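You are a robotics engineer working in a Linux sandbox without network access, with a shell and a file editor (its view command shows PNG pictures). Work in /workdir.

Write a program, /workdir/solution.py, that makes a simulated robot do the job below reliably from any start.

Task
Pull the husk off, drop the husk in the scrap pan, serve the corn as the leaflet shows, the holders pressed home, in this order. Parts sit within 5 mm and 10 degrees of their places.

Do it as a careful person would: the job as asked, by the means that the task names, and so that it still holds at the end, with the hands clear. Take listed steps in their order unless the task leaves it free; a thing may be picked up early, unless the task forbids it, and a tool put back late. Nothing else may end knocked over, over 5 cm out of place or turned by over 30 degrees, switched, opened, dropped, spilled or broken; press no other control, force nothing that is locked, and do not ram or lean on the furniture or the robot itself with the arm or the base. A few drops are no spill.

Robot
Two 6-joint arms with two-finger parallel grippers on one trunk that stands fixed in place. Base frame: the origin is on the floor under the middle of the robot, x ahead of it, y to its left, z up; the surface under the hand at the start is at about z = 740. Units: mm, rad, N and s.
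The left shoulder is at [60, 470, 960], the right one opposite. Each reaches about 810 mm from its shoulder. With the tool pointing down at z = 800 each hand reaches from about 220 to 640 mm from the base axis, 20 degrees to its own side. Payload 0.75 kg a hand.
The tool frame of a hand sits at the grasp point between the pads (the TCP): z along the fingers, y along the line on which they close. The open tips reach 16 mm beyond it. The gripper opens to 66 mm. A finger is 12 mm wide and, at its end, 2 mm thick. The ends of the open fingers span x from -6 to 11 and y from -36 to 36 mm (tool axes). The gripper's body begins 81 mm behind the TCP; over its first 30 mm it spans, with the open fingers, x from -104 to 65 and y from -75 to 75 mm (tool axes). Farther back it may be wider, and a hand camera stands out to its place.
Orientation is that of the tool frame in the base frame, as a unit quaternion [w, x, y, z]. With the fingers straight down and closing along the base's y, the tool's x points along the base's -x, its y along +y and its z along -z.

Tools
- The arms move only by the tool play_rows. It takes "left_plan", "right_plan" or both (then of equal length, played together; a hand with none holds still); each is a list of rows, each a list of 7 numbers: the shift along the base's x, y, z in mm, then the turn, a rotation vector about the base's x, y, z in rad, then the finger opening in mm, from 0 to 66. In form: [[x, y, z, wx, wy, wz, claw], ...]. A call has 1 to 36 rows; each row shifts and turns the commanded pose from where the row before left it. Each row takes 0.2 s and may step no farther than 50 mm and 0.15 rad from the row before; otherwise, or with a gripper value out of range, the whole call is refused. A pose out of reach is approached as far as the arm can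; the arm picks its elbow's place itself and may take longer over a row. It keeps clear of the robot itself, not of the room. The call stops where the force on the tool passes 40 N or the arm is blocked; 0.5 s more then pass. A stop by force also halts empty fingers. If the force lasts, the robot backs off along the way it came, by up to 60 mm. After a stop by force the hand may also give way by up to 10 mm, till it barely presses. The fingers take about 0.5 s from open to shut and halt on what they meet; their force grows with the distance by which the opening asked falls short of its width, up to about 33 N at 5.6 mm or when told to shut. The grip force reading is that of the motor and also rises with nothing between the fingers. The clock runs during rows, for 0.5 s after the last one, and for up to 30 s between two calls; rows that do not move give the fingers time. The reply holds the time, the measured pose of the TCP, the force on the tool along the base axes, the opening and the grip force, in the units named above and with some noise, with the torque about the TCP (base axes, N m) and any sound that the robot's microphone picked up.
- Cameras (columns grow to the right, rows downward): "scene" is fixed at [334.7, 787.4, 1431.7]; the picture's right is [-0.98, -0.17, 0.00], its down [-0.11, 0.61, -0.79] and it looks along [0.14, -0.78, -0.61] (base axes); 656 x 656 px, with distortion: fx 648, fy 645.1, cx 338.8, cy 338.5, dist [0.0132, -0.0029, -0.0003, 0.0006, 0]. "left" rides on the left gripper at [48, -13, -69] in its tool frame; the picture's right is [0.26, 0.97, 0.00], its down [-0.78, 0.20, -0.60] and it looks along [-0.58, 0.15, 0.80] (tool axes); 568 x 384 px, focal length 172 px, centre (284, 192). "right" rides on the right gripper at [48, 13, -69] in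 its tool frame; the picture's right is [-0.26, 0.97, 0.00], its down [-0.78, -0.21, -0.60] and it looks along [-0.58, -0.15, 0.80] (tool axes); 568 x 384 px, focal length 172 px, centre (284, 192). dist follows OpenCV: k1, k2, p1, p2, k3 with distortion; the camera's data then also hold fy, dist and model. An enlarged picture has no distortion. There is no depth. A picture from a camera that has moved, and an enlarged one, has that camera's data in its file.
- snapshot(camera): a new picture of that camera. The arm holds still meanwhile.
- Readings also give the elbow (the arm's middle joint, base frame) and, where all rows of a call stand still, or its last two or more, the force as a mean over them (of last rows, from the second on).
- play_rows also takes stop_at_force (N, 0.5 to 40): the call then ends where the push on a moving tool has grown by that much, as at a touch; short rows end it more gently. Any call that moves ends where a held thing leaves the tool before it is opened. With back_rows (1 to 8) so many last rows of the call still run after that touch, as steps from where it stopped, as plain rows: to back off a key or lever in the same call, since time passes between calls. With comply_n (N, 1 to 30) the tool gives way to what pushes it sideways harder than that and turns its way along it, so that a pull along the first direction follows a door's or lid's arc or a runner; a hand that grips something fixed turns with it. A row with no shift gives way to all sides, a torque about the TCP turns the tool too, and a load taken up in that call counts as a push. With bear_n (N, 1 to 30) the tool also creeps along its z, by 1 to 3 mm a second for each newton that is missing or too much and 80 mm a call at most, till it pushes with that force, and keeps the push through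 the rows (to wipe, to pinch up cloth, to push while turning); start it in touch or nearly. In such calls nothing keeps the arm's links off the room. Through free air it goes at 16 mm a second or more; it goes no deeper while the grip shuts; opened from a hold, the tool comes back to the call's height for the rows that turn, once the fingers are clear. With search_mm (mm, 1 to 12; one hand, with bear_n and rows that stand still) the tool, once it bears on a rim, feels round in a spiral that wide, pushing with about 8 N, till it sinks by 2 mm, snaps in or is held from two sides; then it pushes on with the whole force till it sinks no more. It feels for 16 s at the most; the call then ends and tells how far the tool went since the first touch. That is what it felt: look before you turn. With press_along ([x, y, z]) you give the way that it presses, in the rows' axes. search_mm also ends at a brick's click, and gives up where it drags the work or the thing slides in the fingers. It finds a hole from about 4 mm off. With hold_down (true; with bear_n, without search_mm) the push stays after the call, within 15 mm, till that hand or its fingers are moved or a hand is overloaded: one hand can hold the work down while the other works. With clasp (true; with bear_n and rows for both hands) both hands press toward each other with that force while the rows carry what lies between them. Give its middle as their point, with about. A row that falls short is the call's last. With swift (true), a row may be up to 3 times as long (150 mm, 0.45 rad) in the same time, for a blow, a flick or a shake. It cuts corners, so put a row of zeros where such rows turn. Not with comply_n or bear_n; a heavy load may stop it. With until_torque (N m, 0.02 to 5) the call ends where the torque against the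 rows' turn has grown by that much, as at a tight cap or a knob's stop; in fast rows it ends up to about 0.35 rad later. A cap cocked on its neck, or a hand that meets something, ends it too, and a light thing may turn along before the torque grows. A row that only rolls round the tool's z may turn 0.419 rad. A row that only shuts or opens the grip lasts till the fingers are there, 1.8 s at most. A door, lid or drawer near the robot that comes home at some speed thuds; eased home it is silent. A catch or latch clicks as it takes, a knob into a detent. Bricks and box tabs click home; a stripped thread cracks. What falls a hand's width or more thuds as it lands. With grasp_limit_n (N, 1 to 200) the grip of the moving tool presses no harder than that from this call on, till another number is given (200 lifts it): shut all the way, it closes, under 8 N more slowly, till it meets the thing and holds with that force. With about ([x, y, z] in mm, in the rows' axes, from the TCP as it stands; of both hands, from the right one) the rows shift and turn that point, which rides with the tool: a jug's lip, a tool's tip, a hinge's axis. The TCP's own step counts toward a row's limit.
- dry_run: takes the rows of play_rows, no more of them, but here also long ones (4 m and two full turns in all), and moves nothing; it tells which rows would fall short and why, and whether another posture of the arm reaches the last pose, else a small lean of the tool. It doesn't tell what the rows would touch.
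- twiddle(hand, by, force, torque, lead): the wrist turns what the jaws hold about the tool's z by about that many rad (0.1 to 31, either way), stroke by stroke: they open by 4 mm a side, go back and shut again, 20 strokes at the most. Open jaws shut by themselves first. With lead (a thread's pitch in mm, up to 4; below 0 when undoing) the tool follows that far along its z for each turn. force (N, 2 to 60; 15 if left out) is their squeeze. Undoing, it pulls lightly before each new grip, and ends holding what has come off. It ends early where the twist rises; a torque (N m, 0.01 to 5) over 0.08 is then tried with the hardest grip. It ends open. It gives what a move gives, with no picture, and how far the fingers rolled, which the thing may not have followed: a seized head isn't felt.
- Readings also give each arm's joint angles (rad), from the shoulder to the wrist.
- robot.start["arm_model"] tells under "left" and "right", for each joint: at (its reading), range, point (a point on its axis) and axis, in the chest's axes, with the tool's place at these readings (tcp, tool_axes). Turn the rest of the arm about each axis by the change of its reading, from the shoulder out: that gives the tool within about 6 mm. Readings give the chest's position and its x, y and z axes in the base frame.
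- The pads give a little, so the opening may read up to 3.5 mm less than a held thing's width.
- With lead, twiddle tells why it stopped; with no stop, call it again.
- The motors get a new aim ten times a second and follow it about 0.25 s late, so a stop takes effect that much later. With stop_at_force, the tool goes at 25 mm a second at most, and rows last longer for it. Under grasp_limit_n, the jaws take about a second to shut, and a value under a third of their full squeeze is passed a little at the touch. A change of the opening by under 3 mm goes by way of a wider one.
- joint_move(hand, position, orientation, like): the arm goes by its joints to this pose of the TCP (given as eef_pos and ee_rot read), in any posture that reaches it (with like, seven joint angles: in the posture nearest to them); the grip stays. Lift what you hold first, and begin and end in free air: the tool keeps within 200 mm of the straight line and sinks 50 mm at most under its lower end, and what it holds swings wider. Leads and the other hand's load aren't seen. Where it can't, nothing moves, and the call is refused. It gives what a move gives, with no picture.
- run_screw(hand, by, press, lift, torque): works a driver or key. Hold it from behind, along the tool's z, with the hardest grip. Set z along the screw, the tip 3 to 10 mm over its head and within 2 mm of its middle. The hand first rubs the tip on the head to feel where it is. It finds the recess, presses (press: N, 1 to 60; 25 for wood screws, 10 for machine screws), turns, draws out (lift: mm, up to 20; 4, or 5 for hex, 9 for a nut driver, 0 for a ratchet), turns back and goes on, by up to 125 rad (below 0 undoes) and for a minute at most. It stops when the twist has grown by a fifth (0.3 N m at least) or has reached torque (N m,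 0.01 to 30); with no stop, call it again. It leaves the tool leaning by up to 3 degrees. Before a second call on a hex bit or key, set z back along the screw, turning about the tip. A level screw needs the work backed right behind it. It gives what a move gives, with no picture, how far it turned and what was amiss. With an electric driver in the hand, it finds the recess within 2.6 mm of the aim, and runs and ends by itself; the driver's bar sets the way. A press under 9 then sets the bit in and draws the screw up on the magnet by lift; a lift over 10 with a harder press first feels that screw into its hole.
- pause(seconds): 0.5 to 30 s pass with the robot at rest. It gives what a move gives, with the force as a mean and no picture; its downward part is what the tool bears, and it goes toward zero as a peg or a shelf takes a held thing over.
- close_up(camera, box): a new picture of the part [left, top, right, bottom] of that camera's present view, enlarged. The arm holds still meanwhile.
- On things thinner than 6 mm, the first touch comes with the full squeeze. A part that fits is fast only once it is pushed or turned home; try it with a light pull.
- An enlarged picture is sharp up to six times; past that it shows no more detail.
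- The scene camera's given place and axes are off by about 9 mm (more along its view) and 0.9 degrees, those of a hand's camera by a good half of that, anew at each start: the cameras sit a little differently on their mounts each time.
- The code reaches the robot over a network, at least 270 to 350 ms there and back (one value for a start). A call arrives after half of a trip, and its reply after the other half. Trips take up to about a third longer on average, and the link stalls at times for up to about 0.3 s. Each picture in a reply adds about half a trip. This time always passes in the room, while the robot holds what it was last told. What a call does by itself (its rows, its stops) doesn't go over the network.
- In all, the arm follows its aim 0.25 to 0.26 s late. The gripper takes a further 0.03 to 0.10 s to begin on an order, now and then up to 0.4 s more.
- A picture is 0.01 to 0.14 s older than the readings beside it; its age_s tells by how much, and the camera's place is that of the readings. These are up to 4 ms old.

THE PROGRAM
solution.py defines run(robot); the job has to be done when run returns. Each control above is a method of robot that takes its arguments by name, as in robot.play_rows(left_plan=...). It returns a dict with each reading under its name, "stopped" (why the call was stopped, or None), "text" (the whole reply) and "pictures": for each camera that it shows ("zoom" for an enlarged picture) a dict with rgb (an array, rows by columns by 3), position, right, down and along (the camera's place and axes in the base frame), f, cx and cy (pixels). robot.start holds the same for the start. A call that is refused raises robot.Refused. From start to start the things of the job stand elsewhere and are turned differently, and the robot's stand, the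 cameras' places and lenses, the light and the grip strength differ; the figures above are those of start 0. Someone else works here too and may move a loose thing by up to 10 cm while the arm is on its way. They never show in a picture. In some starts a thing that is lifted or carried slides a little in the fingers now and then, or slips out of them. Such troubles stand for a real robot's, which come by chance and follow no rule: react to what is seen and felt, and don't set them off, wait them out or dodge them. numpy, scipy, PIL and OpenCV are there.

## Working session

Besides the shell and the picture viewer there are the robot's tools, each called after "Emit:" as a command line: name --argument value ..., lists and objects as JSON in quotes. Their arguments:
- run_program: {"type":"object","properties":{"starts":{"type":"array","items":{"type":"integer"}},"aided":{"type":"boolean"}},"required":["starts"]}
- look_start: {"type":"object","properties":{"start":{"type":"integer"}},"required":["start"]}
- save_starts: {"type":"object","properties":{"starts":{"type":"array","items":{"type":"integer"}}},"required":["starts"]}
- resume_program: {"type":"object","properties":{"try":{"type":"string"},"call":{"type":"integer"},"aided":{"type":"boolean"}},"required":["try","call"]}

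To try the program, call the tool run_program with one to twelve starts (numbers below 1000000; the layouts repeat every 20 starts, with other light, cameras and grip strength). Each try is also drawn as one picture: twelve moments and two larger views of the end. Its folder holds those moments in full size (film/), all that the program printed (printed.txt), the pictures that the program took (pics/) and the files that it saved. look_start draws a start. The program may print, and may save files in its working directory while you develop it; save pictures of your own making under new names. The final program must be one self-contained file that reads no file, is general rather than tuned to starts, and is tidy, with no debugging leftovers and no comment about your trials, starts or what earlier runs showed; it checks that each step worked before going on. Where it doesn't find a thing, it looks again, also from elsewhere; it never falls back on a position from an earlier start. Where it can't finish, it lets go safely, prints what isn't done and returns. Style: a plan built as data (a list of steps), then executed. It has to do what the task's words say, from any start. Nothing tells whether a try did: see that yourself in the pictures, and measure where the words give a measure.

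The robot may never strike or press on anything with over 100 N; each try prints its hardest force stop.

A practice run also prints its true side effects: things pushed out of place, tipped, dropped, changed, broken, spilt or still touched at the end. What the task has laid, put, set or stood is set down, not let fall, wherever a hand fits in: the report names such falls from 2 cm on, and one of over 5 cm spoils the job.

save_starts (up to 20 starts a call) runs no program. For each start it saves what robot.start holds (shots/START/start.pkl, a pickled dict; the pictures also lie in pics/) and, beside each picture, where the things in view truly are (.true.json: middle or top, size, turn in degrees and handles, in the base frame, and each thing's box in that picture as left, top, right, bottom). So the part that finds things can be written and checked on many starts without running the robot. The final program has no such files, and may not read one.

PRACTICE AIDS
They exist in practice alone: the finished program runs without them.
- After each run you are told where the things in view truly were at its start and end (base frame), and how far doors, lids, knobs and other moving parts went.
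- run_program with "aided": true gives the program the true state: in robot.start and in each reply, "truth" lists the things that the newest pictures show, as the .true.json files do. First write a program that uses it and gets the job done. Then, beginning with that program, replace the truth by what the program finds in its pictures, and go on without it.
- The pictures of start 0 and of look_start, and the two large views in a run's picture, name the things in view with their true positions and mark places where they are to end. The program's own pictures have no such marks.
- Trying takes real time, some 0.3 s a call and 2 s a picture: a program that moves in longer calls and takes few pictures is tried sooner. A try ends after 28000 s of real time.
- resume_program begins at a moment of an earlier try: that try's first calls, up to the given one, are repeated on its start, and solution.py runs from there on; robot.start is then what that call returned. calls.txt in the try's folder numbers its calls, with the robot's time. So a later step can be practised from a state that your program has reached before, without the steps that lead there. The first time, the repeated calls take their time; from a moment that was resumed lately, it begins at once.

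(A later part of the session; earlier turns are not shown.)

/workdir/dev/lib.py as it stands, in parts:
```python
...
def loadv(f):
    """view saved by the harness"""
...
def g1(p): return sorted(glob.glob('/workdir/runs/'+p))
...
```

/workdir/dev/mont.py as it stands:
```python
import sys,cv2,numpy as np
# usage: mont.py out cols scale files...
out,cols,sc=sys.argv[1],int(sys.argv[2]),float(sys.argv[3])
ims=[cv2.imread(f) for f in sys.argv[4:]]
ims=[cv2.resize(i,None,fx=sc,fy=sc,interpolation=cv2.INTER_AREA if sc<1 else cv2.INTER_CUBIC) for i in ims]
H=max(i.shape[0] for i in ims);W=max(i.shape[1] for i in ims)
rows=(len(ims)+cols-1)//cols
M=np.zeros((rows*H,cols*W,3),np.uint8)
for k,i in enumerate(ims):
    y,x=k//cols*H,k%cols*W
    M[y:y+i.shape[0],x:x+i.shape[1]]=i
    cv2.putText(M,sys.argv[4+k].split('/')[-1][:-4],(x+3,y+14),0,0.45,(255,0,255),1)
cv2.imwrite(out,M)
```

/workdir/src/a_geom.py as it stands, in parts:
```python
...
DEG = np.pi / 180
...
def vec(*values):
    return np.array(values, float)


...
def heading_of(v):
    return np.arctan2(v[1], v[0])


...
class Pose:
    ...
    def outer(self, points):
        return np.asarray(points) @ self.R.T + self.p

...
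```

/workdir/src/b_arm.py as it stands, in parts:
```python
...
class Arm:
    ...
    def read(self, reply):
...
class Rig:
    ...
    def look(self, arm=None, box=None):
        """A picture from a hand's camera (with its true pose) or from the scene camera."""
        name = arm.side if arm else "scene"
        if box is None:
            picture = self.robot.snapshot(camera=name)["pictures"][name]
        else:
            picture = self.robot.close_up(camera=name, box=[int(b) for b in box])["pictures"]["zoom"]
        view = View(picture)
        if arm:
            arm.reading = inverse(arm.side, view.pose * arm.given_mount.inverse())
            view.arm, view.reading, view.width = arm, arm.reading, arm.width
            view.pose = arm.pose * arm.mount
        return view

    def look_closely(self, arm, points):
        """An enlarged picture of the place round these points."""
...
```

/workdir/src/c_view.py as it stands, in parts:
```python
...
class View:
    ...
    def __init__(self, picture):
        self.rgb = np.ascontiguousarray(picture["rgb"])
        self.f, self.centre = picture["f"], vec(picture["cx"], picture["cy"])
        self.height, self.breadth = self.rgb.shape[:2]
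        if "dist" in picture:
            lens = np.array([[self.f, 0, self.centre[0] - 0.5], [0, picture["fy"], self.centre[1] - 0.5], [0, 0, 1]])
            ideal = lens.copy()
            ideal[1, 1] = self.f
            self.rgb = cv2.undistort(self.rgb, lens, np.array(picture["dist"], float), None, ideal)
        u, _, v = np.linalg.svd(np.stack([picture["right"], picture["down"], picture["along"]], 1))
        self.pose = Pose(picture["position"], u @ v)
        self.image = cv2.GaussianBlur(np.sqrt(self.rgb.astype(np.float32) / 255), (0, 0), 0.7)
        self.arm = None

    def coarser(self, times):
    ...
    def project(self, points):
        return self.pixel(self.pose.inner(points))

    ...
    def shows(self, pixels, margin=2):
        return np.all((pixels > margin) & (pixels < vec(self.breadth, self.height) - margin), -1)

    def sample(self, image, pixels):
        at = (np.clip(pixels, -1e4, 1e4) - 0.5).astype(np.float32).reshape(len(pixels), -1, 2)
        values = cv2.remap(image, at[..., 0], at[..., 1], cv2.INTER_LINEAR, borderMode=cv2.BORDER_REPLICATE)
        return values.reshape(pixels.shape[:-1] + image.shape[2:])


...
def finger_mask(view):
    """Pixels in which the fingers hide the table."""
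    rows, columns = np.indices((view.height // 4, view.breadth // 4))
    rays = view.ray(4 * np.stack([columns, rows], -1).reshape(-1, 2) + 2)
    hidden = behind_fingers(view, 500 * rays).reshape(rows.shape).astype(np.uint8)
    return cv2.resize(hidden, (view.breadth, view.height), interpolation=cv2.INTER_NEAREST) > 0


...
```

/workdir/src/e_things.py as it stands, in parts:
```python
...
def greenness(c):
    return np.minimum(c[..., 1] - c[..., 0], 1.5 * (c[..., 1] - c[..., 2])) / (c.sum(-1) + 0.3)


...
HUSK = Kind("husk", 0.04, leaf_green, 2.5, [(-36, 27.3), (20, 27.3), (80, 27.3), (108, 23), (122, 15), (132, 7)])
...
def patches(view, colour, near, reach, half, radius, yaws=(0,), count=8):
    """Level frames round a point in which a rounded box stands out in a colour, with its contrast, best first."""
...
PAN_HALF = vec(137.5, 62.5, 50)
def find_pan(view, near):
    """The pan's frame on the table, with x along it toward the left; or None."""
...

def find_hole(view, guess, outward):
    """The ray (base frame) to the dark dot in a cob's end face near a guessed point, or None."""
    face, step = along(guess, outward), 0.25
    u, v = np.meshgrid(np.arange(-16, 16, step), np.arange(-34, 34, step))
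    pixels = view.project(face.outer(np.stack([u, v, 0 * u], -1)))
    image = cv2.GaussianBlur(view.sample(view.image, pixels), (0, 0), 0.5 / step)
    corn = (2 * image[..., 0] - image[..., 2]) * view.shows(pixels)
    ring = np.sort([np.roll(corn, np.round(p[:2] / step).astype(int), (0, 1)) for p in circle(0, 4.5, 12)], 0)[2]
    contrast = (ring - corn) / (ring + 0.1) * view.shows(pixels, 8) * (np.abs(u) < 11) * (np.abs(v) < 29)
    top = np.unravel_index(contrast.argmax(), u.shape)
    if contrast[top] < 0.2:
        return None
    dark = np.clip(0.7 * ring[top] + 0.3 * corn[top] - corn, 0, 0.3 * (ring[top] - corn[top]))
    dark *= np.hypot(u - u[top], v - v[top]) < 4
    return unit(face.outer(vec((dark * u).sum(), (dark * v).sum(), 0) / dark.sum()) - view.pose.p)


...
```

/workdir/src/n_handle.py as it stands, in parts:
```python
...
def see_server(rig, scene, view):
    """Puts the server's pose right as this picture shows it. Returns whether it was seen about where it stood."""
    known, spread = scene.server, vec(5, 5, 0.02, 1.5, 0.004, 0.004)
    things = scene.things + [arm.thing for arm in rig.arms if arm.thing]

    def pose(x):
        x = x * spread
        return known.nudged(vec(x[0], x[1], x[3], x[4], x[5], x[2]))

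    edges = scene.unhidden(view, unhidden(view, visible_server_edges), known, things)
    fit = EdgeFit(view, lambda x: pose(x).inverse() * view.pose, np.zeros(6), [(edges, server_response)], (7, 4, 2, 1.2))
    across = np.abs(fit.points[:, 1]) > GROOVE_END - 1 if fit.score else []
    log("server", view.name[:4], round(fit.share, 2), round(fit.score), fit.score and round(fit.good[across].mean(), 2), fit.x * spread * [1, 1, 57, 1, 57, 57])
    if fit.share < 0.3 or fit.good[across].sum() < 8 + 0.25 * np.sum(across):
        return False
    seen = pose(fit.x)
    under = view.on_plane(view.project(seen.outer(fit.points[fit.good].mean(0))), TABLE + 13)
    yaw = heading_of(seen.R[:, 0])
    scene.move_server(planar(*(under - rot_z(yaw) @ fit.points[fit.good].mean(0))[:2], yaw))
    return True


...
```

```bash
cd /workdir; cat src/q_serve.py src/r_holders.py src/y_plan.py dev/dbg.py dev/r1.py dev/mk.sh
```

```text
# ---------------------------------------------------------------- the server and the cobs

MOST_SHIFT = 41.0       # the server is never slid farther than this from where it was found
LINE_UP = SPIKE + 5     # the gap between collar and cob at which a holder is lined up
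PRESS_GRIP = in_hand(70, 17, 6)


def crock_grips(arm, point, spread=40):
    heading = heading_of(point - SHOULDER[arm.side])
    return [grip for angle in (-35, -29, -41)
            for grip in standing_grips(in_hand(angle, 12, 8), heading, spread, 0, 45)]


def tightness(rig, scene, server):
    """How tight the rest of the job would be with the server in this pose."""
    trial = copy.copy(scene)
    trial.server, trial.things, cost = server, [], 0.0
    grooves = [trial.groove(number) for number in range(4)]
    hand = np.vstack([hand_points(LET_GO[HOLDER]), PRESS_GRIP.outer(HOLDER.points)])
    for groove in grooves:
        out = -groove.R[:, 2]
        pose = aim(PRESS_GRIP, along(groove.p + (COB_END + LINE_UP) * out, out), UP)
        cost += 3 * (np.maximum(ROOM - trial.distances(pose.outer(hand))[2:], 0) ** 2).sum()
    rim = server.outer([(x, y, 5) for x in np.linspace(-PLATE_X, PLATE_X - 15, 12) for y in (-PLATE_Y, PLATE_Y)])
    cost += 5 * (np.maximum(ROOM - trial.distances(rim)[2:], 0) ** 2).sum()
    trial.things, ring = [Thing(COB, groove) for groove in grooves[2:]], trial.ring()
    return cost + min(150, *(choose_setting(trial, arm, CROCK, crock_grips(arm, ring.p), ring)[1] for arm in rig.arms))


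def find_server(rig, scene):
    """Looks for a server that is not where it stood."""
    for view, _ in lookouts(rig, scene.server.p):
        fit = seek_server(view, doubt=0.3)
        if fit:
            scene.move_server(fit.server)
            see_server(rig, scene, view)
            scene.server_found = scene.server
            return
    raise Trouble("the server was not found")


def check_server(rig, scene, view):
    if not see_server(rig, scene, view):
        find_server(rig, scene)
        raise Trouble("the server is not where it stood")


def make_room(rig, scene):
    """Slides the empty server a little, by its lip, if the hands would lack room beside it."""
    arm, home = rig.left, scene.server_found
    shifts = sorted((vec(x, y, 0) for x in (0, -12, -24) for y in range(0, 45, 5)), key=np.linalg.norm)
    goal = min((home.shifted(home.R @ shift) for shift in shifts if np.linalg.norm(shift) < MOST_SHIFT),
               key=lambda pose: tightness(rig, scene, pose) + 0.5 * np.linalg.norm(pose.p - home.p))
    log("slide", home.inner(goal.p), round(tightness(rig, scene, home)), round(tightness(rig, scene, goal)))
    for _ in range(3):
        shift = scene.server.inner(goal.p)
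        if np.linalg.norm(shift) < 4 or tightness(rig, scene, scene.server) < tightness(rig, scene, goal) + 20:
            return
        lips = np.array([(x, 88.4, 0) for x in GROOVES])
        lip = lips[np.abs(unit(lips) @ shift).argmax()] + (PLATE_Z + 0.5) * UP

        def on_lip():
            R = tool_axes(heading_of(scene.server.R[:, 0]) + np.pi, 0)
            return Pose(scene.server.outer(lip) - R @ vec(PAD_X, 0, TIP_Z), R)

        arm.claw = 26
        rig.go(arm, on_lip().shifted(60 * UP))
        check_server(rig, scene, rig.look(arm))
        rig.move(arm, on_lip().shifted(12 * UP), speed=60)
        rig.settle(arm, on_lip().shifted(12 * UP))
        rig.move(arm, on_lip().shifted(-2 * UP), speed=30, free=False)
        if 3 < rig.grip(arm, 0) < 11:
            drag(rig, scene, arm, goal.p - scene.server.p)
        rig.grip(arm, 26)
        rig.move(arm, arm.pose.shifted(70 * UP), speed=90, free=False)
        check_server(rig, scene, rig.look(arm))
        log("slid", home.inner(scene.server.p), heading_of(home.R.T @ scene.server.R[:, 0]) / DEG)


def drag(rig, scene, arm, shift):
    """Drags the server by a shift, and eases the pull off."""
    start, lead = arm.pose, 0.7 * shift
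    for _ in range(8):
        goal = inverse(arm.side, start.shifted(lead))
        change = goal - inverse(arm.side, start.shifted(lead - (0.7 * shift if _ == 0 else step)))
        rig.ease({arm: arm.step(change)})
        left = shift - (arm.pose.p - start.p) * [1, 1, 0]
        log("drag", left, arm.force)
        if np.linalg.norm(left) < 2.5:
            break
        step = left * min(0.9, 12 / np.linalg.norm(left))
        lead = lead + step
    scene.move_server(scene.server.shifted(shift - left))
    rig.move(arm, arm.pose, free=False)


def cob_grips(place):
    return lying_grips(place, (62, 55, 48, 242, 235, 228), 0)


def lay_cob(rig, scene, number):
    arm = rig.left if not rig.right.thing else rig.right
    if not arm.thing:
        cob = find(rig, scene, COB, scene.groove(number).p + [-100, 0, 0])
        arm = rig.left if choose_grip(scene, rig.left, cob, cob_grips(cob.pose)) else rig.right
        take(rig, scene, arm, cob, cob_grips)
    way = np.sign(arm.held.R[0, 2]) * INWARD[arm.side]

    def place():
        return along(scene.groove(number).p, way * scene.server.R[:, 1])

    grips = [Grip(arm.held, wrist) for wrist in banked(place(), (0, 8, -8, 16, -16))]
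    grip, _ = choose_setting(scene, arm, COB, grips, place())
    if grip is None:
        raise Trouble(f"the {arm.side} hand cannot reach groove {number + 1}")
    carry(rig, scene, arm, grip.pose(place()).shifted(28 * UP))
    view = rig.look(arm)
    see_held(rig, arm, view)
    check_server(rig, scene, view)
    set_down(rig, scene, arm, grip, place())
    cob = let_go(rig, scene, arm, up=65)
    check_server(rig, scene, rig.look(arm))
    cob.pose = place()
    if not see(rig, scene, arm, cob):
        mislay(scene, cob)
        raise Trouble("the cob is not seen in its groove")
    off = scene.server.inner(cob.pose.outer([(0, 0, -COB_END), (0, 0, COB_END)])) - [GROOVES[number], 0, 0]
    log("cob off", off[:, 0], off[:, 1].mean())
    if np.abs(off[:, 0]).max() > 6 or abs(off[:, 1].mean()) > 5:
        raise Trouble("the cob does not lie in the middle of its groove")
    cob.placed = True
    scene.served.append(cob)


# ---------------------------------------------------------------- the crock

def relay_spot(rig, scene, kind, giver, grips):
    """A free, flat place where one hand can set a thing down for the other. grips(arm, place) lists their ways."""
    options = []
    for x in range(290, 450, 16):
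        for y in range(-210, 250, 16):
            foot = circle(vec(x, y, 0), kind.radius + 5, 10)[:, :3]
            heights = {scene.support(point) for point in foot}
            if len(heights) == 1 and heights < {TABLE, BOARD_TOP, BLOCK_TOP}:
                place = along(vec(x, y, heights.pop() + CROCK_HALF), UP)
                if scene.distances(foot + (place.p[2] - 8) * UP).min() > 4:
                    options.append(place)
    options.sort(key=lambda place: max(np.linalg.norm(place.p - SHOULDER[arm.side]) for arm in rig.arms))
    return roomiest(options[:25], lambda place: sum(choose_setting(scene, arm, kind, grips(arm, place), place)[1]
                                                    for arm in rig.arms))


def set_crock(rig, scene):
    ring = scene.ring()
    settings = {arm: choose_setting(scene, arm, CROCK, crock_grips(arm, ring.p), ring) for arm in rig.arms}
    arm = min(rig.arms, key=lambda arm: settings[arm][1] + 25 * (arm is rig.left))
    grip, other = settings[arm][0], rig.other(arm)
    log("crock by", arm.side, [round(s[1]) if s[0] else None for s in settings.values()])
    if grip is None:
        raise Trouble("neither hand reaches the ring")

    def grips(hand, place):
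        if hand is not arm:
            return crock_grips(hand, place.p, 30)
        return standing_grips(grip.held, heading_of(place.p - SHOULDER[arm.side]), 40, 0, 45)

    if not arm.thing and not other.thing:
        crock = find(rig, scene, CROCK)
        hand = arm if choose_grip(scene, arm, crock, grips(arm, crock.pose)) else other
        take(rig, scene, hand, crock, lambda place: grips(hand, place))
    if other.thing:
        spot = relay_spot(rig, scene, CROCK, other, grips)
        log("relay", spot and spot.p)
        ways = standing_grips(other.held, heading_of(spot.p - SHOULDER[other.side]), 30, 0, 0) if spot else []
        way, _ = choose_setting(scene, other, CROCK, ways, spot)
        if way is None:
            raise Trouble("there is no place to pass the crock on")
        carry(rig, scene, other, way.pose(spot).shifted(20 * UP))
        set_down(rig, scene, other, way, spot)
        crock = let_go(rig, scene, other, up=50)
        crock.pose = along(vec(*crock.pose.p[:2], spot.p[2]), UP)
        take(rig, scene, arm, crock, lambda place: grips(arm, place))
    carry(rig, scene, arm, aim(arm.held, scene.ring(), grip.wrist).shifted(24 * UP))
    for shift in ((0, 0), (0, 0), (2, 0), (-2, 0), (0, 2), (0, -2)):
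        see_held(rig, arm)
        check_server(rig, scene, rig.look(arm))
        high = set_down(rig, scene, arm, grip, scene.ring().shifted(vec(*shift, 0)))
        log("crock high", high, arm.force)
        if high < 3:
            break
        rig.move(arm, aim(arm.held, scene.ring(), grip.wrist).shifted(24 * UP), speed=40)
    crock = let_go(rig, scene, arm, up=50)
    crock.pose = scene.ring()
    check_server(rig, scene, rig.look(arm))
    if not see(rig, scene, arm, crock):
        mislay(scene, crock)
        raise Trouble("the crock is not seen in the ring")
    log("crock off", crock.pose.p - scene.ring().p)
    if np.linalg.norm(crock.pose.p - scene.ring().p) > 3.5:
        raise Trouble("the crock does not sit in the ring")
    crock.placed = True


# ---------------------------------------------------------------- the holders

GIVE = vec(10, 4.8, 4.3, 20, 10.5, 25) / 1000      # rad by which the joints yield to 1 N m
RISES = (0, 2, -2, 3.8, -3.8, 1, -1, 5.5, -5.5)    # heights at which a spike is tried, from the likeliest one


def next_holder(scene, far):
    """The standing holder that is next in turn: in the leftmost row, the far or the near one."""
    def turn_of(holder):
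        x, y, _ = scene.block.inner(holder.pose.p)
        return y + (0.2 if far else -0.2) * x

    return max((holder for holder in scene.loose(HOLDER) if holder.upright), key=turn_of, default=None)


def arm_left(rig, scene):
    """The right hand draws a holder from above and passes it to the left one."""
    right, heading = rig.right, heading_of(scene.block.R[:, 1])
    if not right.thing:
        take(rig, scene, right, next_holder(scene, True),
             lambda place: standing_grips(in_hand(-37, 36, 8), heading, 20, 0, 35))
        rig.move(right, right.pose.shifted(35 * UP), speed=50, free=False)
    hand_over(rig, scene, right, along(vec(370, 120, 860), vec(0, -np.sin(16 * DEG), np.cos(16 * DEG))), vec(0, -1, 0),
              lambda place: [Grip(in_hand(70, 14, 6), unit(np.cross(place.R[:, 2], [1, 0, 0])), back=35)])


def arm_right(rig, scene):
    """The right hand takes a holder from the side."""
    right, holder = rig.right, next_holder(scene, False)
    take(rig, scene, right, holder, lambda place: standing_grips(in_hand(68, 21, 7), -45 * DEG, 40, 30, 5))
    rig.move(right, right.pose.shifted(35 * UP), speed=50, free=False)
    check_hold(right)


class End:
    """One end of a cob, and the hand that presses a holder into it."""

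    def __init__(self, arm, cob):
        self.arm, self.entered = arm, False
        self.out = -INWARD[arm.side] * np.sign(cob.axis[1]) * unit(cob.axis * [1, 1, 0])
        self.hole = vec(*cob.pose.p[:2], TABLE + COB_AXIS_Z + arm.rise) + COB_END * self.out
        self.moved = 0.0      # how far the cob has gone outward since the hole was seen

    def pose(self, gap, shift=0):
        return aim(self.arm.held, along(self.hole + gap * self.out + shift, self.out), UP)

    @property
    def gap(self):
        return ((self.arm.pose * self.arm.held).p - self.hole) @ self.out

    def see_hole(self, rig):
        """Looks at the holder and the hole in one picture."""
        arm, hole = self.arm, self.hole + self.moved * self.out
        arm.thing.pose = arm.pose * arm.held
        view = rig.look_closely(arm, np.vstack([arm.thing.surroundings(), along(hole, self.out).outer(turned_part((0, 24)))]))
        see_held(rig, arm, view)
        ray = find_hole(view, hole, self.out)
        if ray is not None:
            self.hole, self.moved = view.pose.p + ray * (hole[2] - view.pose.p[2]) / ray[2], 0.0
        log("hole", arm.side, ray is not None and self.hole - hole)
        return ray is not None

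    def come_near(self, rig, scene):
        arm = self.arm
        rig.go(arm, self.pose(LINE_UP, 32 * UP), alone=False)
        check_hold(arm)
        see_held(rig, arm)
        cargo = arm.held.outer(HOLDER.points)
        if scene.squeeze(arm, [self.pose(LINE_UP)], arm.width, cargo=cargo) == np.inf:
            raise Trouble(f"the {arm.side} hand has no room beside the cob")
        rig.move(arm, self.pose(LINE_UP + 1, 32 * UP), self.pose(LINE_UP + 1), speed=50)

    def line_up(self, rig, rise):
        """Sets the spike just before the hole."""
        arm = self.arm
        if not self.see_hole(rig) and not self.see_hole(rig):
            raise Trouble(f"the {arm.side} hand does not see the hole in the cob")
        self.hole[2] = TABLE + COB_AXIS_Z + arm.rise + rise
        rig.move(arm, self.pose(SPIKE + 2.5), speed=25)
        rig.settle(arm, self.pose(SPIKE + 2.5), within=0.5)
        self.picture, self.hole[2] = rig.look(arm), self.hole[2]
        self.aim, self.force, self.trim = inverse(arm.side, self.pose(SPIKE + 2.5)), 0.0, np.zeros(3)

    def push(self, gap, force):
        """The command that takes the collar to this gap against a force, steering back onto the hole's axis."""
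        arm = self.arm
        off = (arm.pose * arm.held).p - self.hole - self.gap * self.out
        self.trim = np.clip(self.trim - 0.6 * off, -3.5, 3.5)
        aimed, self.aim = self.aim, inverse(arm.side, self.pose(gap, self.trim))
        harder, self.force = force - self.force, force
        return arm.step(self.aim - aimed) + GIVE * joint_torques(arm.side, self.aim, -harder * self.out, self.hole)

    def depth(self, rig):
        """How deep the spike is in the cob."""
        moved = cob_shift(self.picture, rig.look(self.arm), self.hole - (self.hole[2] - TABLE - COB_AXIS_Z) * UP, self.out)
        self.moved = self.moved if moved is None else moved
        return SPIKE - self.gap + self.moved


def push(rig, orders):
    rig.ease({end.arm: end.push(gap, force) for end, (gap, force) in orders.items()})
    log("push", *[f"{o[0]:.1f}/{o[1]:.0f}:{e.gap:.1f}{((e.arm.pose * e.arm.held).p - e.hole)[[0, 2]].round(1)}F{e.arm.force[1]}" for e, o in orders.items()])
    for end in orders:
        check_hold(end.arm)


def enter(rig, ends):
    """Gets both spikes into their holes; a spike that misses is tried at another height."""
    for rise in RISES:
        outside = [end for end in ends if not end.entered]
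        for end in outside:
            end.line_up(rig, rise)
        for gap, force in ((SPIKE + 0.5, 0), (SPIKE - 2, 1), (SPIKE - 5.5, 2)):
            push(rig, {end: (gap, force) for end in outside})
        for end in outside:
            depth = end.depth(rig)
            log("depth", end.arm.side, rise, round(depth, 1))
            if depth > 2.8:
                end.entered = end.arm.bound = True
                end.arm.rise += 0.6 * rise
        if all(end.entered for end in ends):
            return
        if any(end.entered for end in ends) and len(outside) == 2:
            for share in (0.5, 1):
                push(rig, {end: (14.5 - 5.5 * share if end.entered else 14.5 + 5.5 * share, 4) for end in ends})
        for end in ends:
            if not end.entered:
                rig.move(end.arm, end.pose(LINE_UP + end.moved), speed=25, free=False)
    raise Trouble("a spike does not go into its hole")


def press_home(rig, ends, centring):
    """Presses both holders in against each other, and brings the cob to the middle of its groove meanwhile."""
    left, right = ends
    snaps, force, lead = rig.snaps, 2.0, 0.0
    for gap in (11, 8, 5, 2, 0, 0, 0, 0, 0, 0, 0, 0, 0):
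        push(rig, {left: (gap + lead, force), right: (gap - lead, force)})
        if force >= 30 or rig.snaps >= snaps + 2 and force > 22:
            break
        lead = np.clip(lead + 0.5 * (centring - (left.gap - right.gap) / 2), -6, 6)
        force = min(force + max(1.2 * ((left.gap + right.gap) / 2 - gap), 3 * (gap == 0), 0), force + 5, 30)
    for force in (0.6 * force, 0.25 * force, 0):
        lead = np.clip(lead + 0.5 * (centring - (left.gap - right.gap) / 2), -6, 6)
        push(rig, {left: (lead, force), right: (-lead, force)})


def fit_holders(rig, scene, number):
    cob = scene.served[number]
    if not rig.left.thing:
        arm_left(rig, scene)
    if not rig.right.thing:
        arm_right(rig, scene)
    ends = [End(arm, cob) for arm in rig.arms]
    for end in ends:
        end.come_near(rig, scene)
    enter(rig, ends)
    press_home(rig, ends, -scene.server.inner(cob.pose.p)[1])
    for end in ends:
        see_held(rig, end.arm)
        log("home", end.arm.side, round(SPIKE - end.depth(rig), 1))
    for end in ends:
        let_go(rig, scene, end.arm, up=55).placed = True


# ---------------------------------------------------------------- the plan

def find(rig, scene, kind, near=None):
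    """A loose thing of this kind: a known one, or else one that is looked for."""
    if not scene.loose(kind):
        last = [thing.pose.p for thing in scene.lost if thing.kind is kind]
        for view, spot in lookouts(rig, last[-1] if last else scene.block.outer([0, -135, 0])):
            if kind is CROCK:
                fits = find_standing(view, kind, spot + (BOARD_TOP + CROCK_HALF) * UP, 220, 5)
            else:
                fits = find_lying(view, kind, spot + (BOARD_TOP + kind.radius) * UP, 220, 5)
            log("find", kind.name, [round(f.quality, 2) for f in fits])
            scene.things += new_things(scene, kind, fits, 0.3)[:1]
            if scene.loose(kind):
                break
        else:
            raise Trouble(f"no {kind.name} was found")
    return min(scene.loose(kind), key=lambda thing: 0 if near is None else np.linalg.norm(thing.pose.p - near))


def get_ready(rig, scene):
    for arm in rig.arms:
        rig.sync(arm, inverse(arm.side, PARKED[arm.side]))
    scene.server = scene.server_found = calibrate(rig)


def clear_hands(rig, scene):
    for arm in rig.arms:
        rig.park(arm)


PLAN = [("measure the arms against the server", get_ready),
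        ("find the pan and the holders", survey_right),
        ("find the cobs", survey_left),
        ("pull the husk off", pull_husk),
        ("drop the husk in the scrap pan", drop_husk),
        ("make room round the server", make_room),
        *[step for number in range(4) for step in
          ((f"lay cob {number + 1} in its groove", lay_cob, number),
           (f"press the holders of cob {number + 1} home", fit_holders, number))],
        ("set the butter crock in the ring", set_crock),
        ("take the hands clear", clear_hands)]


# ---- development harness
import pickle, time, traceback, inspect
np.set_printoptions(precision=1, suppress=True, linewidth=250)
G = {}
def stamp(): return f"[{G['rig'].reply['clock'] if 'rig' in G and hasattr(G['rig'],'reply') else 0:.0f}s #{G.get('calls',0)}]"
def log(*a): open('log.txt', 'a').write(' '.join(map(str, (stamp(),) + a)).replace('np.float64', '').replace('np.float32', '') + '\n')
def say(*a): log(*a); print(stamp(), *a)
class Tap:
    def __init__(s, r): s.r = r; s.start = r.start; s.Refused = r.Refused; G['truth'] = r.start.get('truth')
    def __getattr__(s, n):
        def f(**k):
            out = getattr(s.r, n)(**k); G['calls'] = G.get('calls', 0) + 1
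            if out.get('truth'): G['truth'] = out['truth']
            if out.get('stopped'): log('STOPPED', n, out['stopped'])
            t = out.get('text', '')
            for line in t.splitlines():
                if any(w in line.lower() for w in ('heard', 'short')): log('TEXT', line[:200])
            return out
        return f
_look = Rig.look
def look(rig, arm=None, box=None, tag=None):
    v = _look(rig, arm, box); n = G['pic'] = G.get('pic', 0) + 1
    tag = tag or [f.function for f in inspect.stack()[1:5] if f.function not in ('look_closely', 'lookouts')][0]
    name = f"v{n:03d}_{arm.side if arm else 'scene'}_{tag}"
    cv2.imwrite(name + '.png', v.rgb[:, :, ::-1]); sc = G['scene']
    d = dict(f=v.f, centre=v.centre, p=v.pose.p, R=v.pose.R, truth=G.get('truth'), side=arm and arm.side, call=G.get('calls'),
             arms={a.side: dict(reading=a.reading, offset=a.offset, mp=a.mount.p, mR=a.mount.R, width=a.width, held=a.thing and (a.held.p, a.held.R)) for a in rig.arms},
             server=sc.server and (sc.server.p, sc.server.R), things=[(t.kind.name, t.pose.p, t.pose.R, t.placed) for t in sc.things])
    pickle.dump(d, open(name + '.pkl', 'wb')); v.name = name
    return v
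Rig.look = look
KINDS = {k.name: k for k in (HOLDER, COB, HUSK, CROCK)}
def freeze(o, memo):
    if isinstance(o, Kind): return ('K', o.name)
    if isinstance(o, (Pose, Thing, Scene, Arm)):
        if id(o) not in memo: memo[id(o)] = None; memo[id(o)] = (type(o).__name__, {k: freeze(v, memo) for k, v in vars(o).items() if k != 'lens'})
        return ('O', id(o))
    if isinstance(o, list): return ('L', [freeze(x, memo) for x in o])
    return ('V', o)
def thaw(f, memo, made):
    if f[0] == 'K': return KINDS[f[1]]
    if f[0] == 'L': return [thaw(x, memo, made) for x in f[1]]
    if f[0] == 'V': return f[1]
    if f[1] not in made:
        c, d = memo[f[1]]; c = globals()[c]; made[f[1]] = o = c.__new__(c); vars(o).update({k: thaw(v, memo, made) for k, v in d.items()})
    return made[f[1]]
def mark(rig, scene, i):
    memo = {}; top = freeze([scene, rig.left, rig.right], memo); pickle.dump((top, memo, i, G.get('pic', 0)), open(f"state{G.get('calls', 0)}.pkl", 'wb'))
def open_job(robot):
    tap = Tap(robot); first = 0
    if RESUME and robot.start['clock'] > 0:
        top, memo, first, G['pic'] = pickle.load(open(f'/workdir/runs/{RESUME[0]}/state{RESUME[1]}.pkl', 'rb')); scene, L, R = thaw(top, memo, {}); G['calls'] = RESUME[1]
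        rig = Rig.__new__(Rig); rig.robot, rig.left, rig.right, rig.arms, rig.snaps, rig.reply = tap, L, R, (L, R), 0, robot.start
        old = pickle.load(open('/workdir/shots/0/start.pkl', 'rb'))
        for a in rig.arms: a.lens = View(old['pictures'][a.side])
        for k, v in vars(Scene()).items(): vars(scene).setdefault(k, v)
    else:
        rig, scene = Rig(tap), Scene()
    G['rig'], G['scene'] = rig, scene
    return rig, scene, first
RESUME = None
def run(robot):
    rig, scene, first = open_job(robot)
    for i, (name, step, *args) in list(enumerate(PLAN))[first:]:
        mark(rig, scene, i); log('=====', name)
        try: step(rig, scene, *args)
        except Exception as e:
            log(traceback.format_exc()); say('FAILED', name, repr(e)[:150]); rig.look(None, tag='fail'); return
    say('done')
#!/bin/bash
cd /workdir; cat src/[a-y]_*.py dev/dbg.py "$@" > solution.py; python3 -m py_compile solution.py && wc -l solution.py
```

```bash
cd /workdir; cat dev/lib.py; ls runs/017_start1; cat runs/017_start1/log.txt
```

```text
import pickle,glob,time,json,sys
exec(''.join(open(f).read() for f in sorted(glob.glob('/workdir/src/[a-y]_*.py'))))
def log(*a):
    if VERB: print(*a)
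VERB=True
np.set_printoptions(precision=2,suppress=True,linewidth=200)
def start(st): return pickle.load(open(f'/workdir/shots/{st}/start.pkl','rb'))
def things(st): return json.load(open(f'/workdir/shots/{st}/pics/000_scene.true.json'))['things']
class FakeArm: pass
def loadv(f):
    """view saved by the harness"""
    f=f.replace('.png','').replace('.pkl',''); d=pickle.load(open(f+'.pkl','rb')); R=d['R']
    v=View(dict(rgb=cv2.imread(f+'.png')[:,:,::-1],f=d['f'],cx=d['centre'][0],cy=d['centre'][1],position=d['p'],right=R[:,0],down=R[:,1],along=R[:,2]))
    v.arms={}
    for side,a in d['arms'].items():
        arm=Arm.__new__(Arm); arm.side=side; arm.reading=a['reading']; arm.offset=a['offset']; arm.mount=Pose(a['mp'],a['mR']); arm.width=a['width']; arm.thing=None; arm.held=a.get('held') and Pose(*a['held']); v.arms[side]=arm
    if d['side']: v.arm=v.arms[d['side']]; v.reading=v.arm.reading; v.width=v.arm.width
    v.truth=d['truth']; v.server=d['server'] and Pose(*d['server']); v.name=f; v.d=d
    return v
def rectify(v,P,ur,vr,s):
    u=np.arange(ur[0],ur[1],1/s); w=np.arange(vr[1],vr[0],-1/s); U,V=np.meshgrid(u,w)
    im=v.sample(v.rgb,v.project(P.outer(np.stack([U,V,0*U],-1)))).copy()
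    for a in range(int(np.ceil(ur[0]/10)*10),int(ur[1]),10):
        x=int((a-ur[0])*s); cv2.line(im,(x,0),(x,8),(255,0,0),1)
        if a%20==0: cv2.putText(im,str(a),(x-10,20),0,.35,(255,0,0),1)
    for a in range(int(np.ceil(vr[0]/10)*10),int(vr[1]),10):
        y=int((vr[1]-a)*s); cv2.line(im,(0,y),(8,y),(255,0,0),1); cv2.putText(im,str(a),(10,y+4),0,.35,(255,0,0),1)
    return im
def save(im,f='/workdir/dev/m1.png'): cv2.imwrite(f,im[:,:,::-1])
def g1(p): return sorted(glob.glob('/workdir/runs/'+p))
def draw(v,fit,im=None,s=1):
    im=cv2.resize(v.rgb,None,fx=s,fy=s,interpolation=cv2.INTER_CUBIC) if im is None else im
    if fit is not None and fit.score>0:
        for p,g in zip(fit.at,fit.good): cv2.circle(im,(int(p[0]*s),int(p[1]*s)),1,(255,0,255) if g else (255,0,0),-1)
    return im
def label(im,t): cv2.putText(im,str(t),(3,12),0,.42,(255,0,255),1); return im
def grid(ims,c):
    ims=list(ims); ims+=[0*ims[0]]*(-len(ims)%c); return np.vstack([np.hstack(ims[i:i+c]) for i in range(0,len(ims),c)])
calls.txt
film
film.png
log.txt
pics
printed.txt
solution.py
state0.pkl
state30.pkl
state34.pkl
state36.pkl
state49.pkl
state73.pkl
state87.pkl
v001_left_first_sight.pkl
v001_left_first_sight.png
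v002_left_find_mount.pkl
v002_left_find_mount.png
v003_left_calibrate.pkl
v003_left_calibrate.png
v004_left_calibrate.pkl
v004_left_calibrate.png
v005_left_calibrate.pkl
v005_left_calibrate.png
v006_left_calibrate.pkl
v006_left_calibrate.png
v007_right_first_sight.pkl
v007_right_first_sight.png
v008_right_find_mount.pkl
v008_right_find_mount.png
v009_right_calibrate.pkl
v009_right_calibrate.png
v010_right_calibrate.pkl
v010_right_calibrate.png
v011_right_calibrate.pkl
v011_right_calibrate.png
v012_right_calibrate.pkl
v012_right_calibrate.png
v013_right_survey_right.pkl
v013_right_survey_right.png
v014_right_survey_right.pkl
v014_right_survey_right.png
v015_left_survey_left.pkl
v015_left_survey_left.png
v016_left_see.pkl
v016_left_see.png
v017_right_see.pkl
v017_right_see.png
v018_right_see.pkl
v018_right_see.png
v019_right_drop_husk.pkl
v019_right_drop_husk.png
v020_right_search_pan.pkl
v020_right_search_pan.png
v021_right_search_pan.pkl
v021_right_search_pan.png
v022_right_search_pan.pkl
v022_right_search_pan.png
v023_right_see.pkl
v023_right_see.png
v024_left_make_room.pkl
v024_left_make_room.png
v025_left_make_room.pkl
v025_left_make_room.png
v026_left_see.pkl
v026_left_see.png
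v027_left_lay_cob.pkl
v027_left_lay_cob.png
v028_left_find_server.pkl
v028_left_find_server.png
v029_right_find_server.pkl
v029_right_find_server.png
v030_scene_fail.pkl
v030_scene_fail.png
[0s #0] ===== measure the arms against the server
[78s #30] calibration 0.45 0.65 8
[78s #30] ===== find the pan and the holders
[80s #32] holders [(0.47), (0.37), (0.57), (0.45), (0.42), (0.2), (0.63), (0.2)] [ 523.8 -286.2  740. ]
[82s #34] holders [(0.55), (0.47), (0.57), (0.56), (0.53), (0.57), (0.5), (0.51)] [ 523.8 -286.2  740. ]
[82s #34] ===== find the cobs
[85s #36] husk [(0.48), (0.43), (0.27), (0.26)]
[85s #36] cob [(0.65), (0.29), (0.69), (0.67), (0.45), (0.19)]
[85s #36] ===== pull the husk off
[90s #38] see husk v016 [(0.83), (0.56), (0.51)] [ 1.7  2.9 -0.4]
[95s #40] shut left husk 51.6
[99s #42] see husk v017 [(0.56)] [3.2 0.1 3.4]
[105s #45] shut right cob 43.7
[105s #46] TEXT heard: pop
[110s #46] drawn 134.71998427133545
[114s #49] ===== drop the husk in the scrap pan
[125s #53] see husk v018 [(0.87)] [1.9 1.9 1.2]
[136s #59] shut right husk 51.6
[143s #63] pan None
[164s #73] see husk v023 [(0.13), (0.33), (0.43)] [-34.7 -49.9  -0. ]
[164s #73] ===== make room round the server
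[164s #73] slide [-0.  5.  0.] 61 1
[171s #75] server v024 0.7 117 0.62 [-1.6 -0.9  0.1  0.8 -0.  -0. ]
[178s #79] drag [1.9 5.8 0. ] [ 1.2 -3.2 -5.7]
[180s #80] drag [2.1 5.6 0. ] [ 7.  -9.8 -4. ]
[181s #81] drag [2.7 4.4 0. ] [  7.5 -11.7  -4.5]
[183s #82] drag [3.1 2.2 0. ] [  5.5 -10.9  -5.2]
[184s #83] drag [2.2 0.5 0. ] [-7.1  0.5  0.8]
[189s #87] server v025 0.74 143 0.72 [-0.2 -1.  -0.4  0.9  0.  -0. ]
[189s #87] slid [-2.1  3.1  0. ] -0.3947471878894859
[189s #87] ===== lay cob 1 in its groove
[194s #89] see cob v026 [(0.95), (0.95), (0.94)] [-2.4 -0.2  0.6]
[199s #91] shut left cob 43.7
[207s #93] held cob v027 0.96 [-1.1 -1.2  1. ]
[207s #93] server v027 0.91 70 1.0 [ 3.2  0.2  0.   1.5 -0.   0. ]
[218s #98] server v029 0.8 472 0.82 [ 3.4 -0.6  0.  -0.5 -0.  -0.1]
[218s #98] Traceback (most recent call last):
  File "solution.py", line 1994, in run
    try: step(rig, scene, *args)
         ~~~~^^^^^^^^^^^^^^^^^^^
  File "solution.py", line 1636, in lay_cob
    check_server(rig, scene, view)
    ~~~~~~~~~~~~^^^^^^^^^^^^^^^^^^
  File "solution.py", line 1562, in check_server
    raise Trouble("the server is not where it stood")
<run_path>.Trouble: the server is not where it stood

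[218s #98] FAILED lay cob 1 in its groove Trouble('the server is not where it stood')
```

```bash
cd /workdir; for s in 0 2 11; do echo "--- $s"; sed -n '/drop the husk/,$p' runs/017_start$s/log.txt | grep -v "File\|\^\^\|~~" | cut -c1-200; done; R=runs/017_start1; python3 dev/mont.py dev/m1.png 3 0.9 $R/v019*.png $R/v020*.png $R/v021*.png $R/v022*.png $R/v023*.png $R/v027*.png
```

```text
--- 0
[123s #56] ===== drop the husk in the scrap pan
[134s #60] see husk v018 [(0.8)] [-0.7  2.7 -0.9]
[138s #62] shut right husk 52.0
[146s #66] pan [8.9 0.  0. ]
[153s #70] see husk v020 [(0.32), (0.35), (0.42)] []
[153s #70] Traceback (most recent call last):
    try: step(rig, scene, *args)
    raise Trouble("the husk is not seen in the pan")
<run_path>.Trouble: the husk is not seen in the pan

[153s #70] FAILED drop the husk in the scrap pan Trouble('the husk is not seen in the pan')
--- 2
[124s #54] ===== drop the husk in the scrap pan
[135s #58] see husk v018 [(0.84)] [0.8 0.1 1.2]
[142s #62] shut right husk 51.7
[150s #66] pan None
[170s #76] see husk v023 [(0.2), (0.35), (0.36)] []
[170s #76] Traceback (most recent call last):
    try: step(rig, scene, *args)
    raise Trouble("the husk is not seen in the pan")
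<run_path>.Trouble: the husk is not seen in the pan

[170s #76] FAILED drop the husk in the scrap pan Trouble('the husk is not seen in the pan')
--- 11
[125s #53] ===== drop the husk in the scrap pan
[136s #57] see husk v018 [(0.81)] [-1.5  0.7  1.1]
[147s #63] shut right husk 51.9
[154s #67] pan None
[189s #85] Traceback (most recent call last):
    try: step(rig, scene, *args)
    scene.pan = search_pan(rig, known)
    raise Trouble("the pan was not found")
<run_path>.Trouble: the pan was not found

[189s #85] FAILED drop the husk in the scrap pan Trouble('the pan was not found')
```

View /workdir/dev/m1.png

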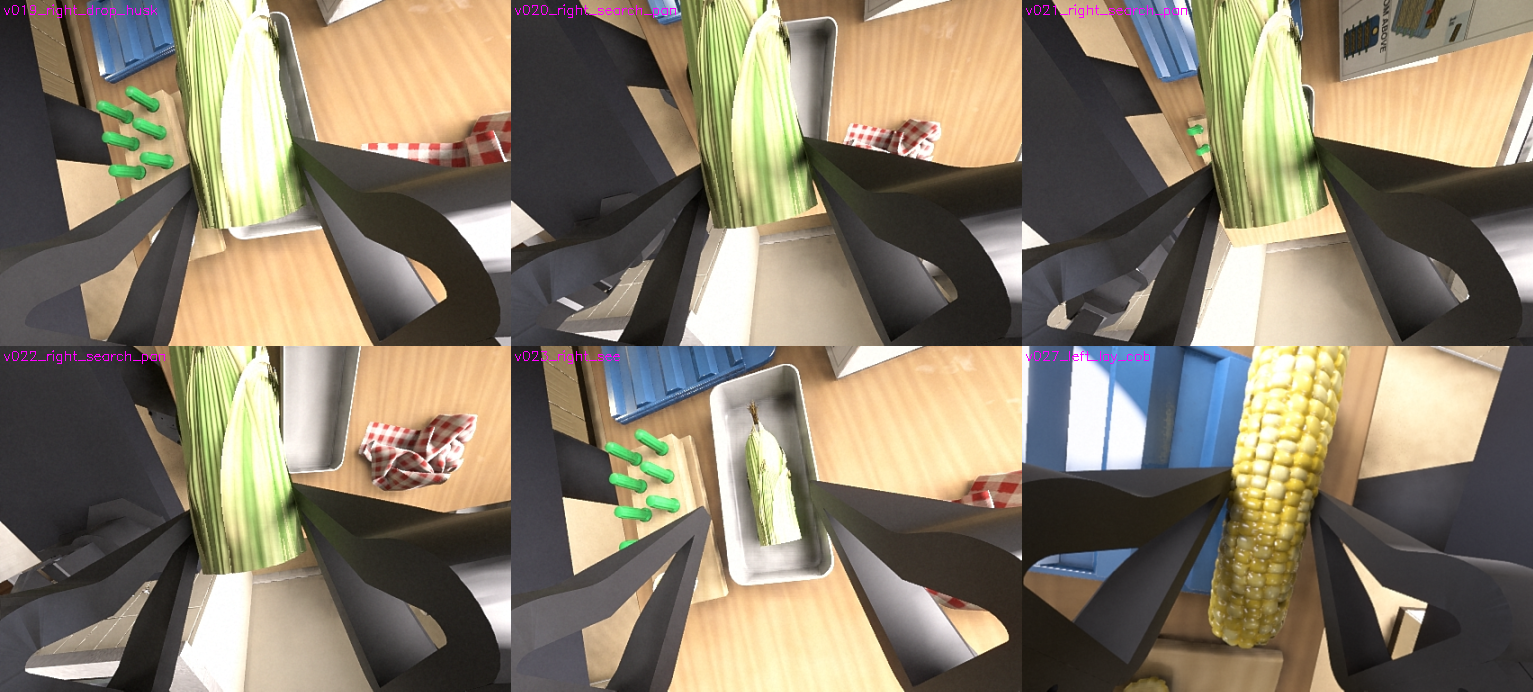

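```bash
cd /workdir; python3 - <<'E'
import re
def sub(f,a,b):
    s=open('src/'+f).read(); assert s.count(a)==1,(f,a,s.count(a)); open('src/'+f,'w').write(s.replace(a,b))
sub('c_view.py','''    """Pixels in which the fingers hide the table."""''','''    """Pixels in which the fingers, and what they hold, hide the table."""''')
sub('c_view.py','''    return cv2.resize(hidden, (view.breadth, view.height), interpolation=cv2.INTER_NEAREST) > 0
''','''    hidden = cv2.resize(hidden, (view.breadth, view.height), interpolation=cv2.INTER_NEAREST)
    if view.cargo is not None:
        cv2.fillConvexPoly(hidden, cv2.convexHull(np.clip(view.project(view.cargo), -5000, 5000).astype(np.int32)), 1)
    return hidden > 0
''')
sub('c_view.py','''        self.arm = None
''','''        self.arm = self.cargo = None
''')
sub('b_arm.py','''            view.pose = arm.pose * arm.mount
''','''            view.pose = arm.pose * arm.mount
            if arm.thing:
                view.cargo = (arm.pose * arm.held).outer(arm.thing.kind.points)
''')
sub('n_handle.py','''fit.good[across].sum() < 8 + 0.25 * np.sum(across):''','''fit.score < 25 or fit.good[across].sum() < 0.35 * np.sum(across) - 1:''')
sub('e_things.py','''def find_hole(''','''def leaves_in_pan(view, pan):
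    """The part of the pan's floor that leaves are seen to cover."""
    x, y = np.meshgrid(np.arange(-120, 121, 3), np.arange(-45, 46, 3))
    pixels = view.project(pan.outer(np.stack([x, y, 0 * x + 35], -1)))
    seen = view.shows(pixels) & (view.sample(finger_mask(view).astype(np.uint8), pixels) == 0)
    return np.mean(seen & (greenness(view.sample(view.image, pixels)) > 0.004))


def find_hole(''')
E
cat > dev/t32.py <<'E'
from lib import *
for s in (0,1,2,11):
    fs=g1(f'017_start{s}/v*_right_*.png')
    pan=None
    for f in fs:
        if not any(k in f for k in ('survey_right','drop_husk','search_pan','right_see')): continue
        v=loadv(f)
        if v.arm.held: v.cargo=(v.arm.pose*v.arm.held).outer(HUSK.points)
        p=find_pan(v,vec(520,-285,740)); pan=pan or p
        c=patches(v,tin_grey,vec(520,-285,790),200,PAN_HALF[:2],15,np.arange(44,137,2)*DEG,1)
        print(s,f.split('/')[-1],p and (p.p[:2],round(heading_of(p.R[:,0])/DEG)),c and round(float(c[0][1]),3),round(leaves_in_pan(v,p or pan),3))
E
cd dev; python3 t32.py
```

```text
0 v013_right_survey_right.png (array([ 528.93, -293.93]), 90) 0.075 0.0
0 v014_right_survey_right.png (array([ 528.93, -293.93]), 90) 0.108 0.0
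0 v017_right_see.png None [] 0.0
0 v018_right_see.png None 0.029 0.0
0 v019_right_drop_husk.png (array([ 533.39, -293.93]), 90) 0.065 0.0
0 v020_right_see.png (array([ 528.93, -289.46]), 90) 0.108 0.0
1 v013_right_survey_right.png (array([ 524.46, -289.46]), 80) 0.077 0.0
1 v014_right_survey_right.png (array([ 524.46, -285.  ]), 80) 0.091 0.0
1 v017_right_see.png None [] 0.0
1 v018_right_see.png None [] 0.0
1 v019_right_drop_husk.png (array([ 524.46, -289.46]), 80) 0.055 0.006
1 v020_right_search_pan.png (array([ 528.93, -285.  ]), 80) 0.054 0.005
1 v021_right_search_pan.png None 0.032 0.0
1 v022_right_search_pan.png (array([ 524.46, -289.46]), 80) 0.066 0.0
1 v023_right_see.png (array([ 524.46, -285.  ]), 80) 0.091 0.109
2 v013_right_survey_right.png (array([ 528.93, -276.07]), 94) 0.077 0.0
2 v014_right_survey_right.png (array([ 528.93, -276.07]), 92) 0.102 0.0
2 v017_right_see.png None [] 0.0
2 v018_right_see.png None 0.027 0.0
2 v019_right_drop_husk.png (array([ 528.93, -276.07]), 90) 0.066 0.002
2 v020_right_search_pan.png None 0.034 0.0
2 v021_right_search_pan.png (array([ 533.39, -280.54]), 94) 0.053 0.002
2 v022_right_search_pan.png (array([ 533.39, -276.07]), 90) 0.065 0.0
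2 v023_right_see.png (array([ 528.93, -276.07]), 92) 0.094 0.1Traceback (most recent call last):
  File "/workdir/dev/t32.py", line 11, in <module>
    print(s,f.split('/')[-1],p and (p.p[:2],round(heading_of(p.R[:,0])/DEG)),c and round(float(c[0][1]),3),round(leaves_in_pan(v,p or pan),3))
                                                                                                                 ~~~~~~~~~~~~~^^^^^^^^^^^^
  File "<string>", line 946, in leaves_in_pan
AttributeError: 'NoneType' object has no attribute 'outer'
```

```bash
cd /workdir; python3 dev/mont.py dev/m1.png 3 0.8 runs/017_start0/v020*.png runs/017_start2/v023*.png runs/017_start11/v013*.png runs/017_start11/v014*.png runs/017_start11/v01[89]*.png; head -8 runs/017_start11/log.txt
```

```text
[0s #0] ===== measure the arms against the server
[79s #30] calibration 0.86 0.5 8
[79s #30] ===== find the pan and the holders
[81s #32] holders [(0.35), (0.56), (0.53), (0.43), (0.2), (0.5), (0.68), (0.15)] None
[84s #34] holders [(0.53), (0.6), (0.52), (0.53), (0.54), (0.56), (0.53), (0.52)] [ 522.3 -281.1  740. ]
[84s #34] ===== find the cobs
[88s #36] husk [(0.73), (0.25), (0.32), (0.31)]
[88s #36] cob [(0.65), (0.31), (0.67), (0.8), (0.14), (0.28)]
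```

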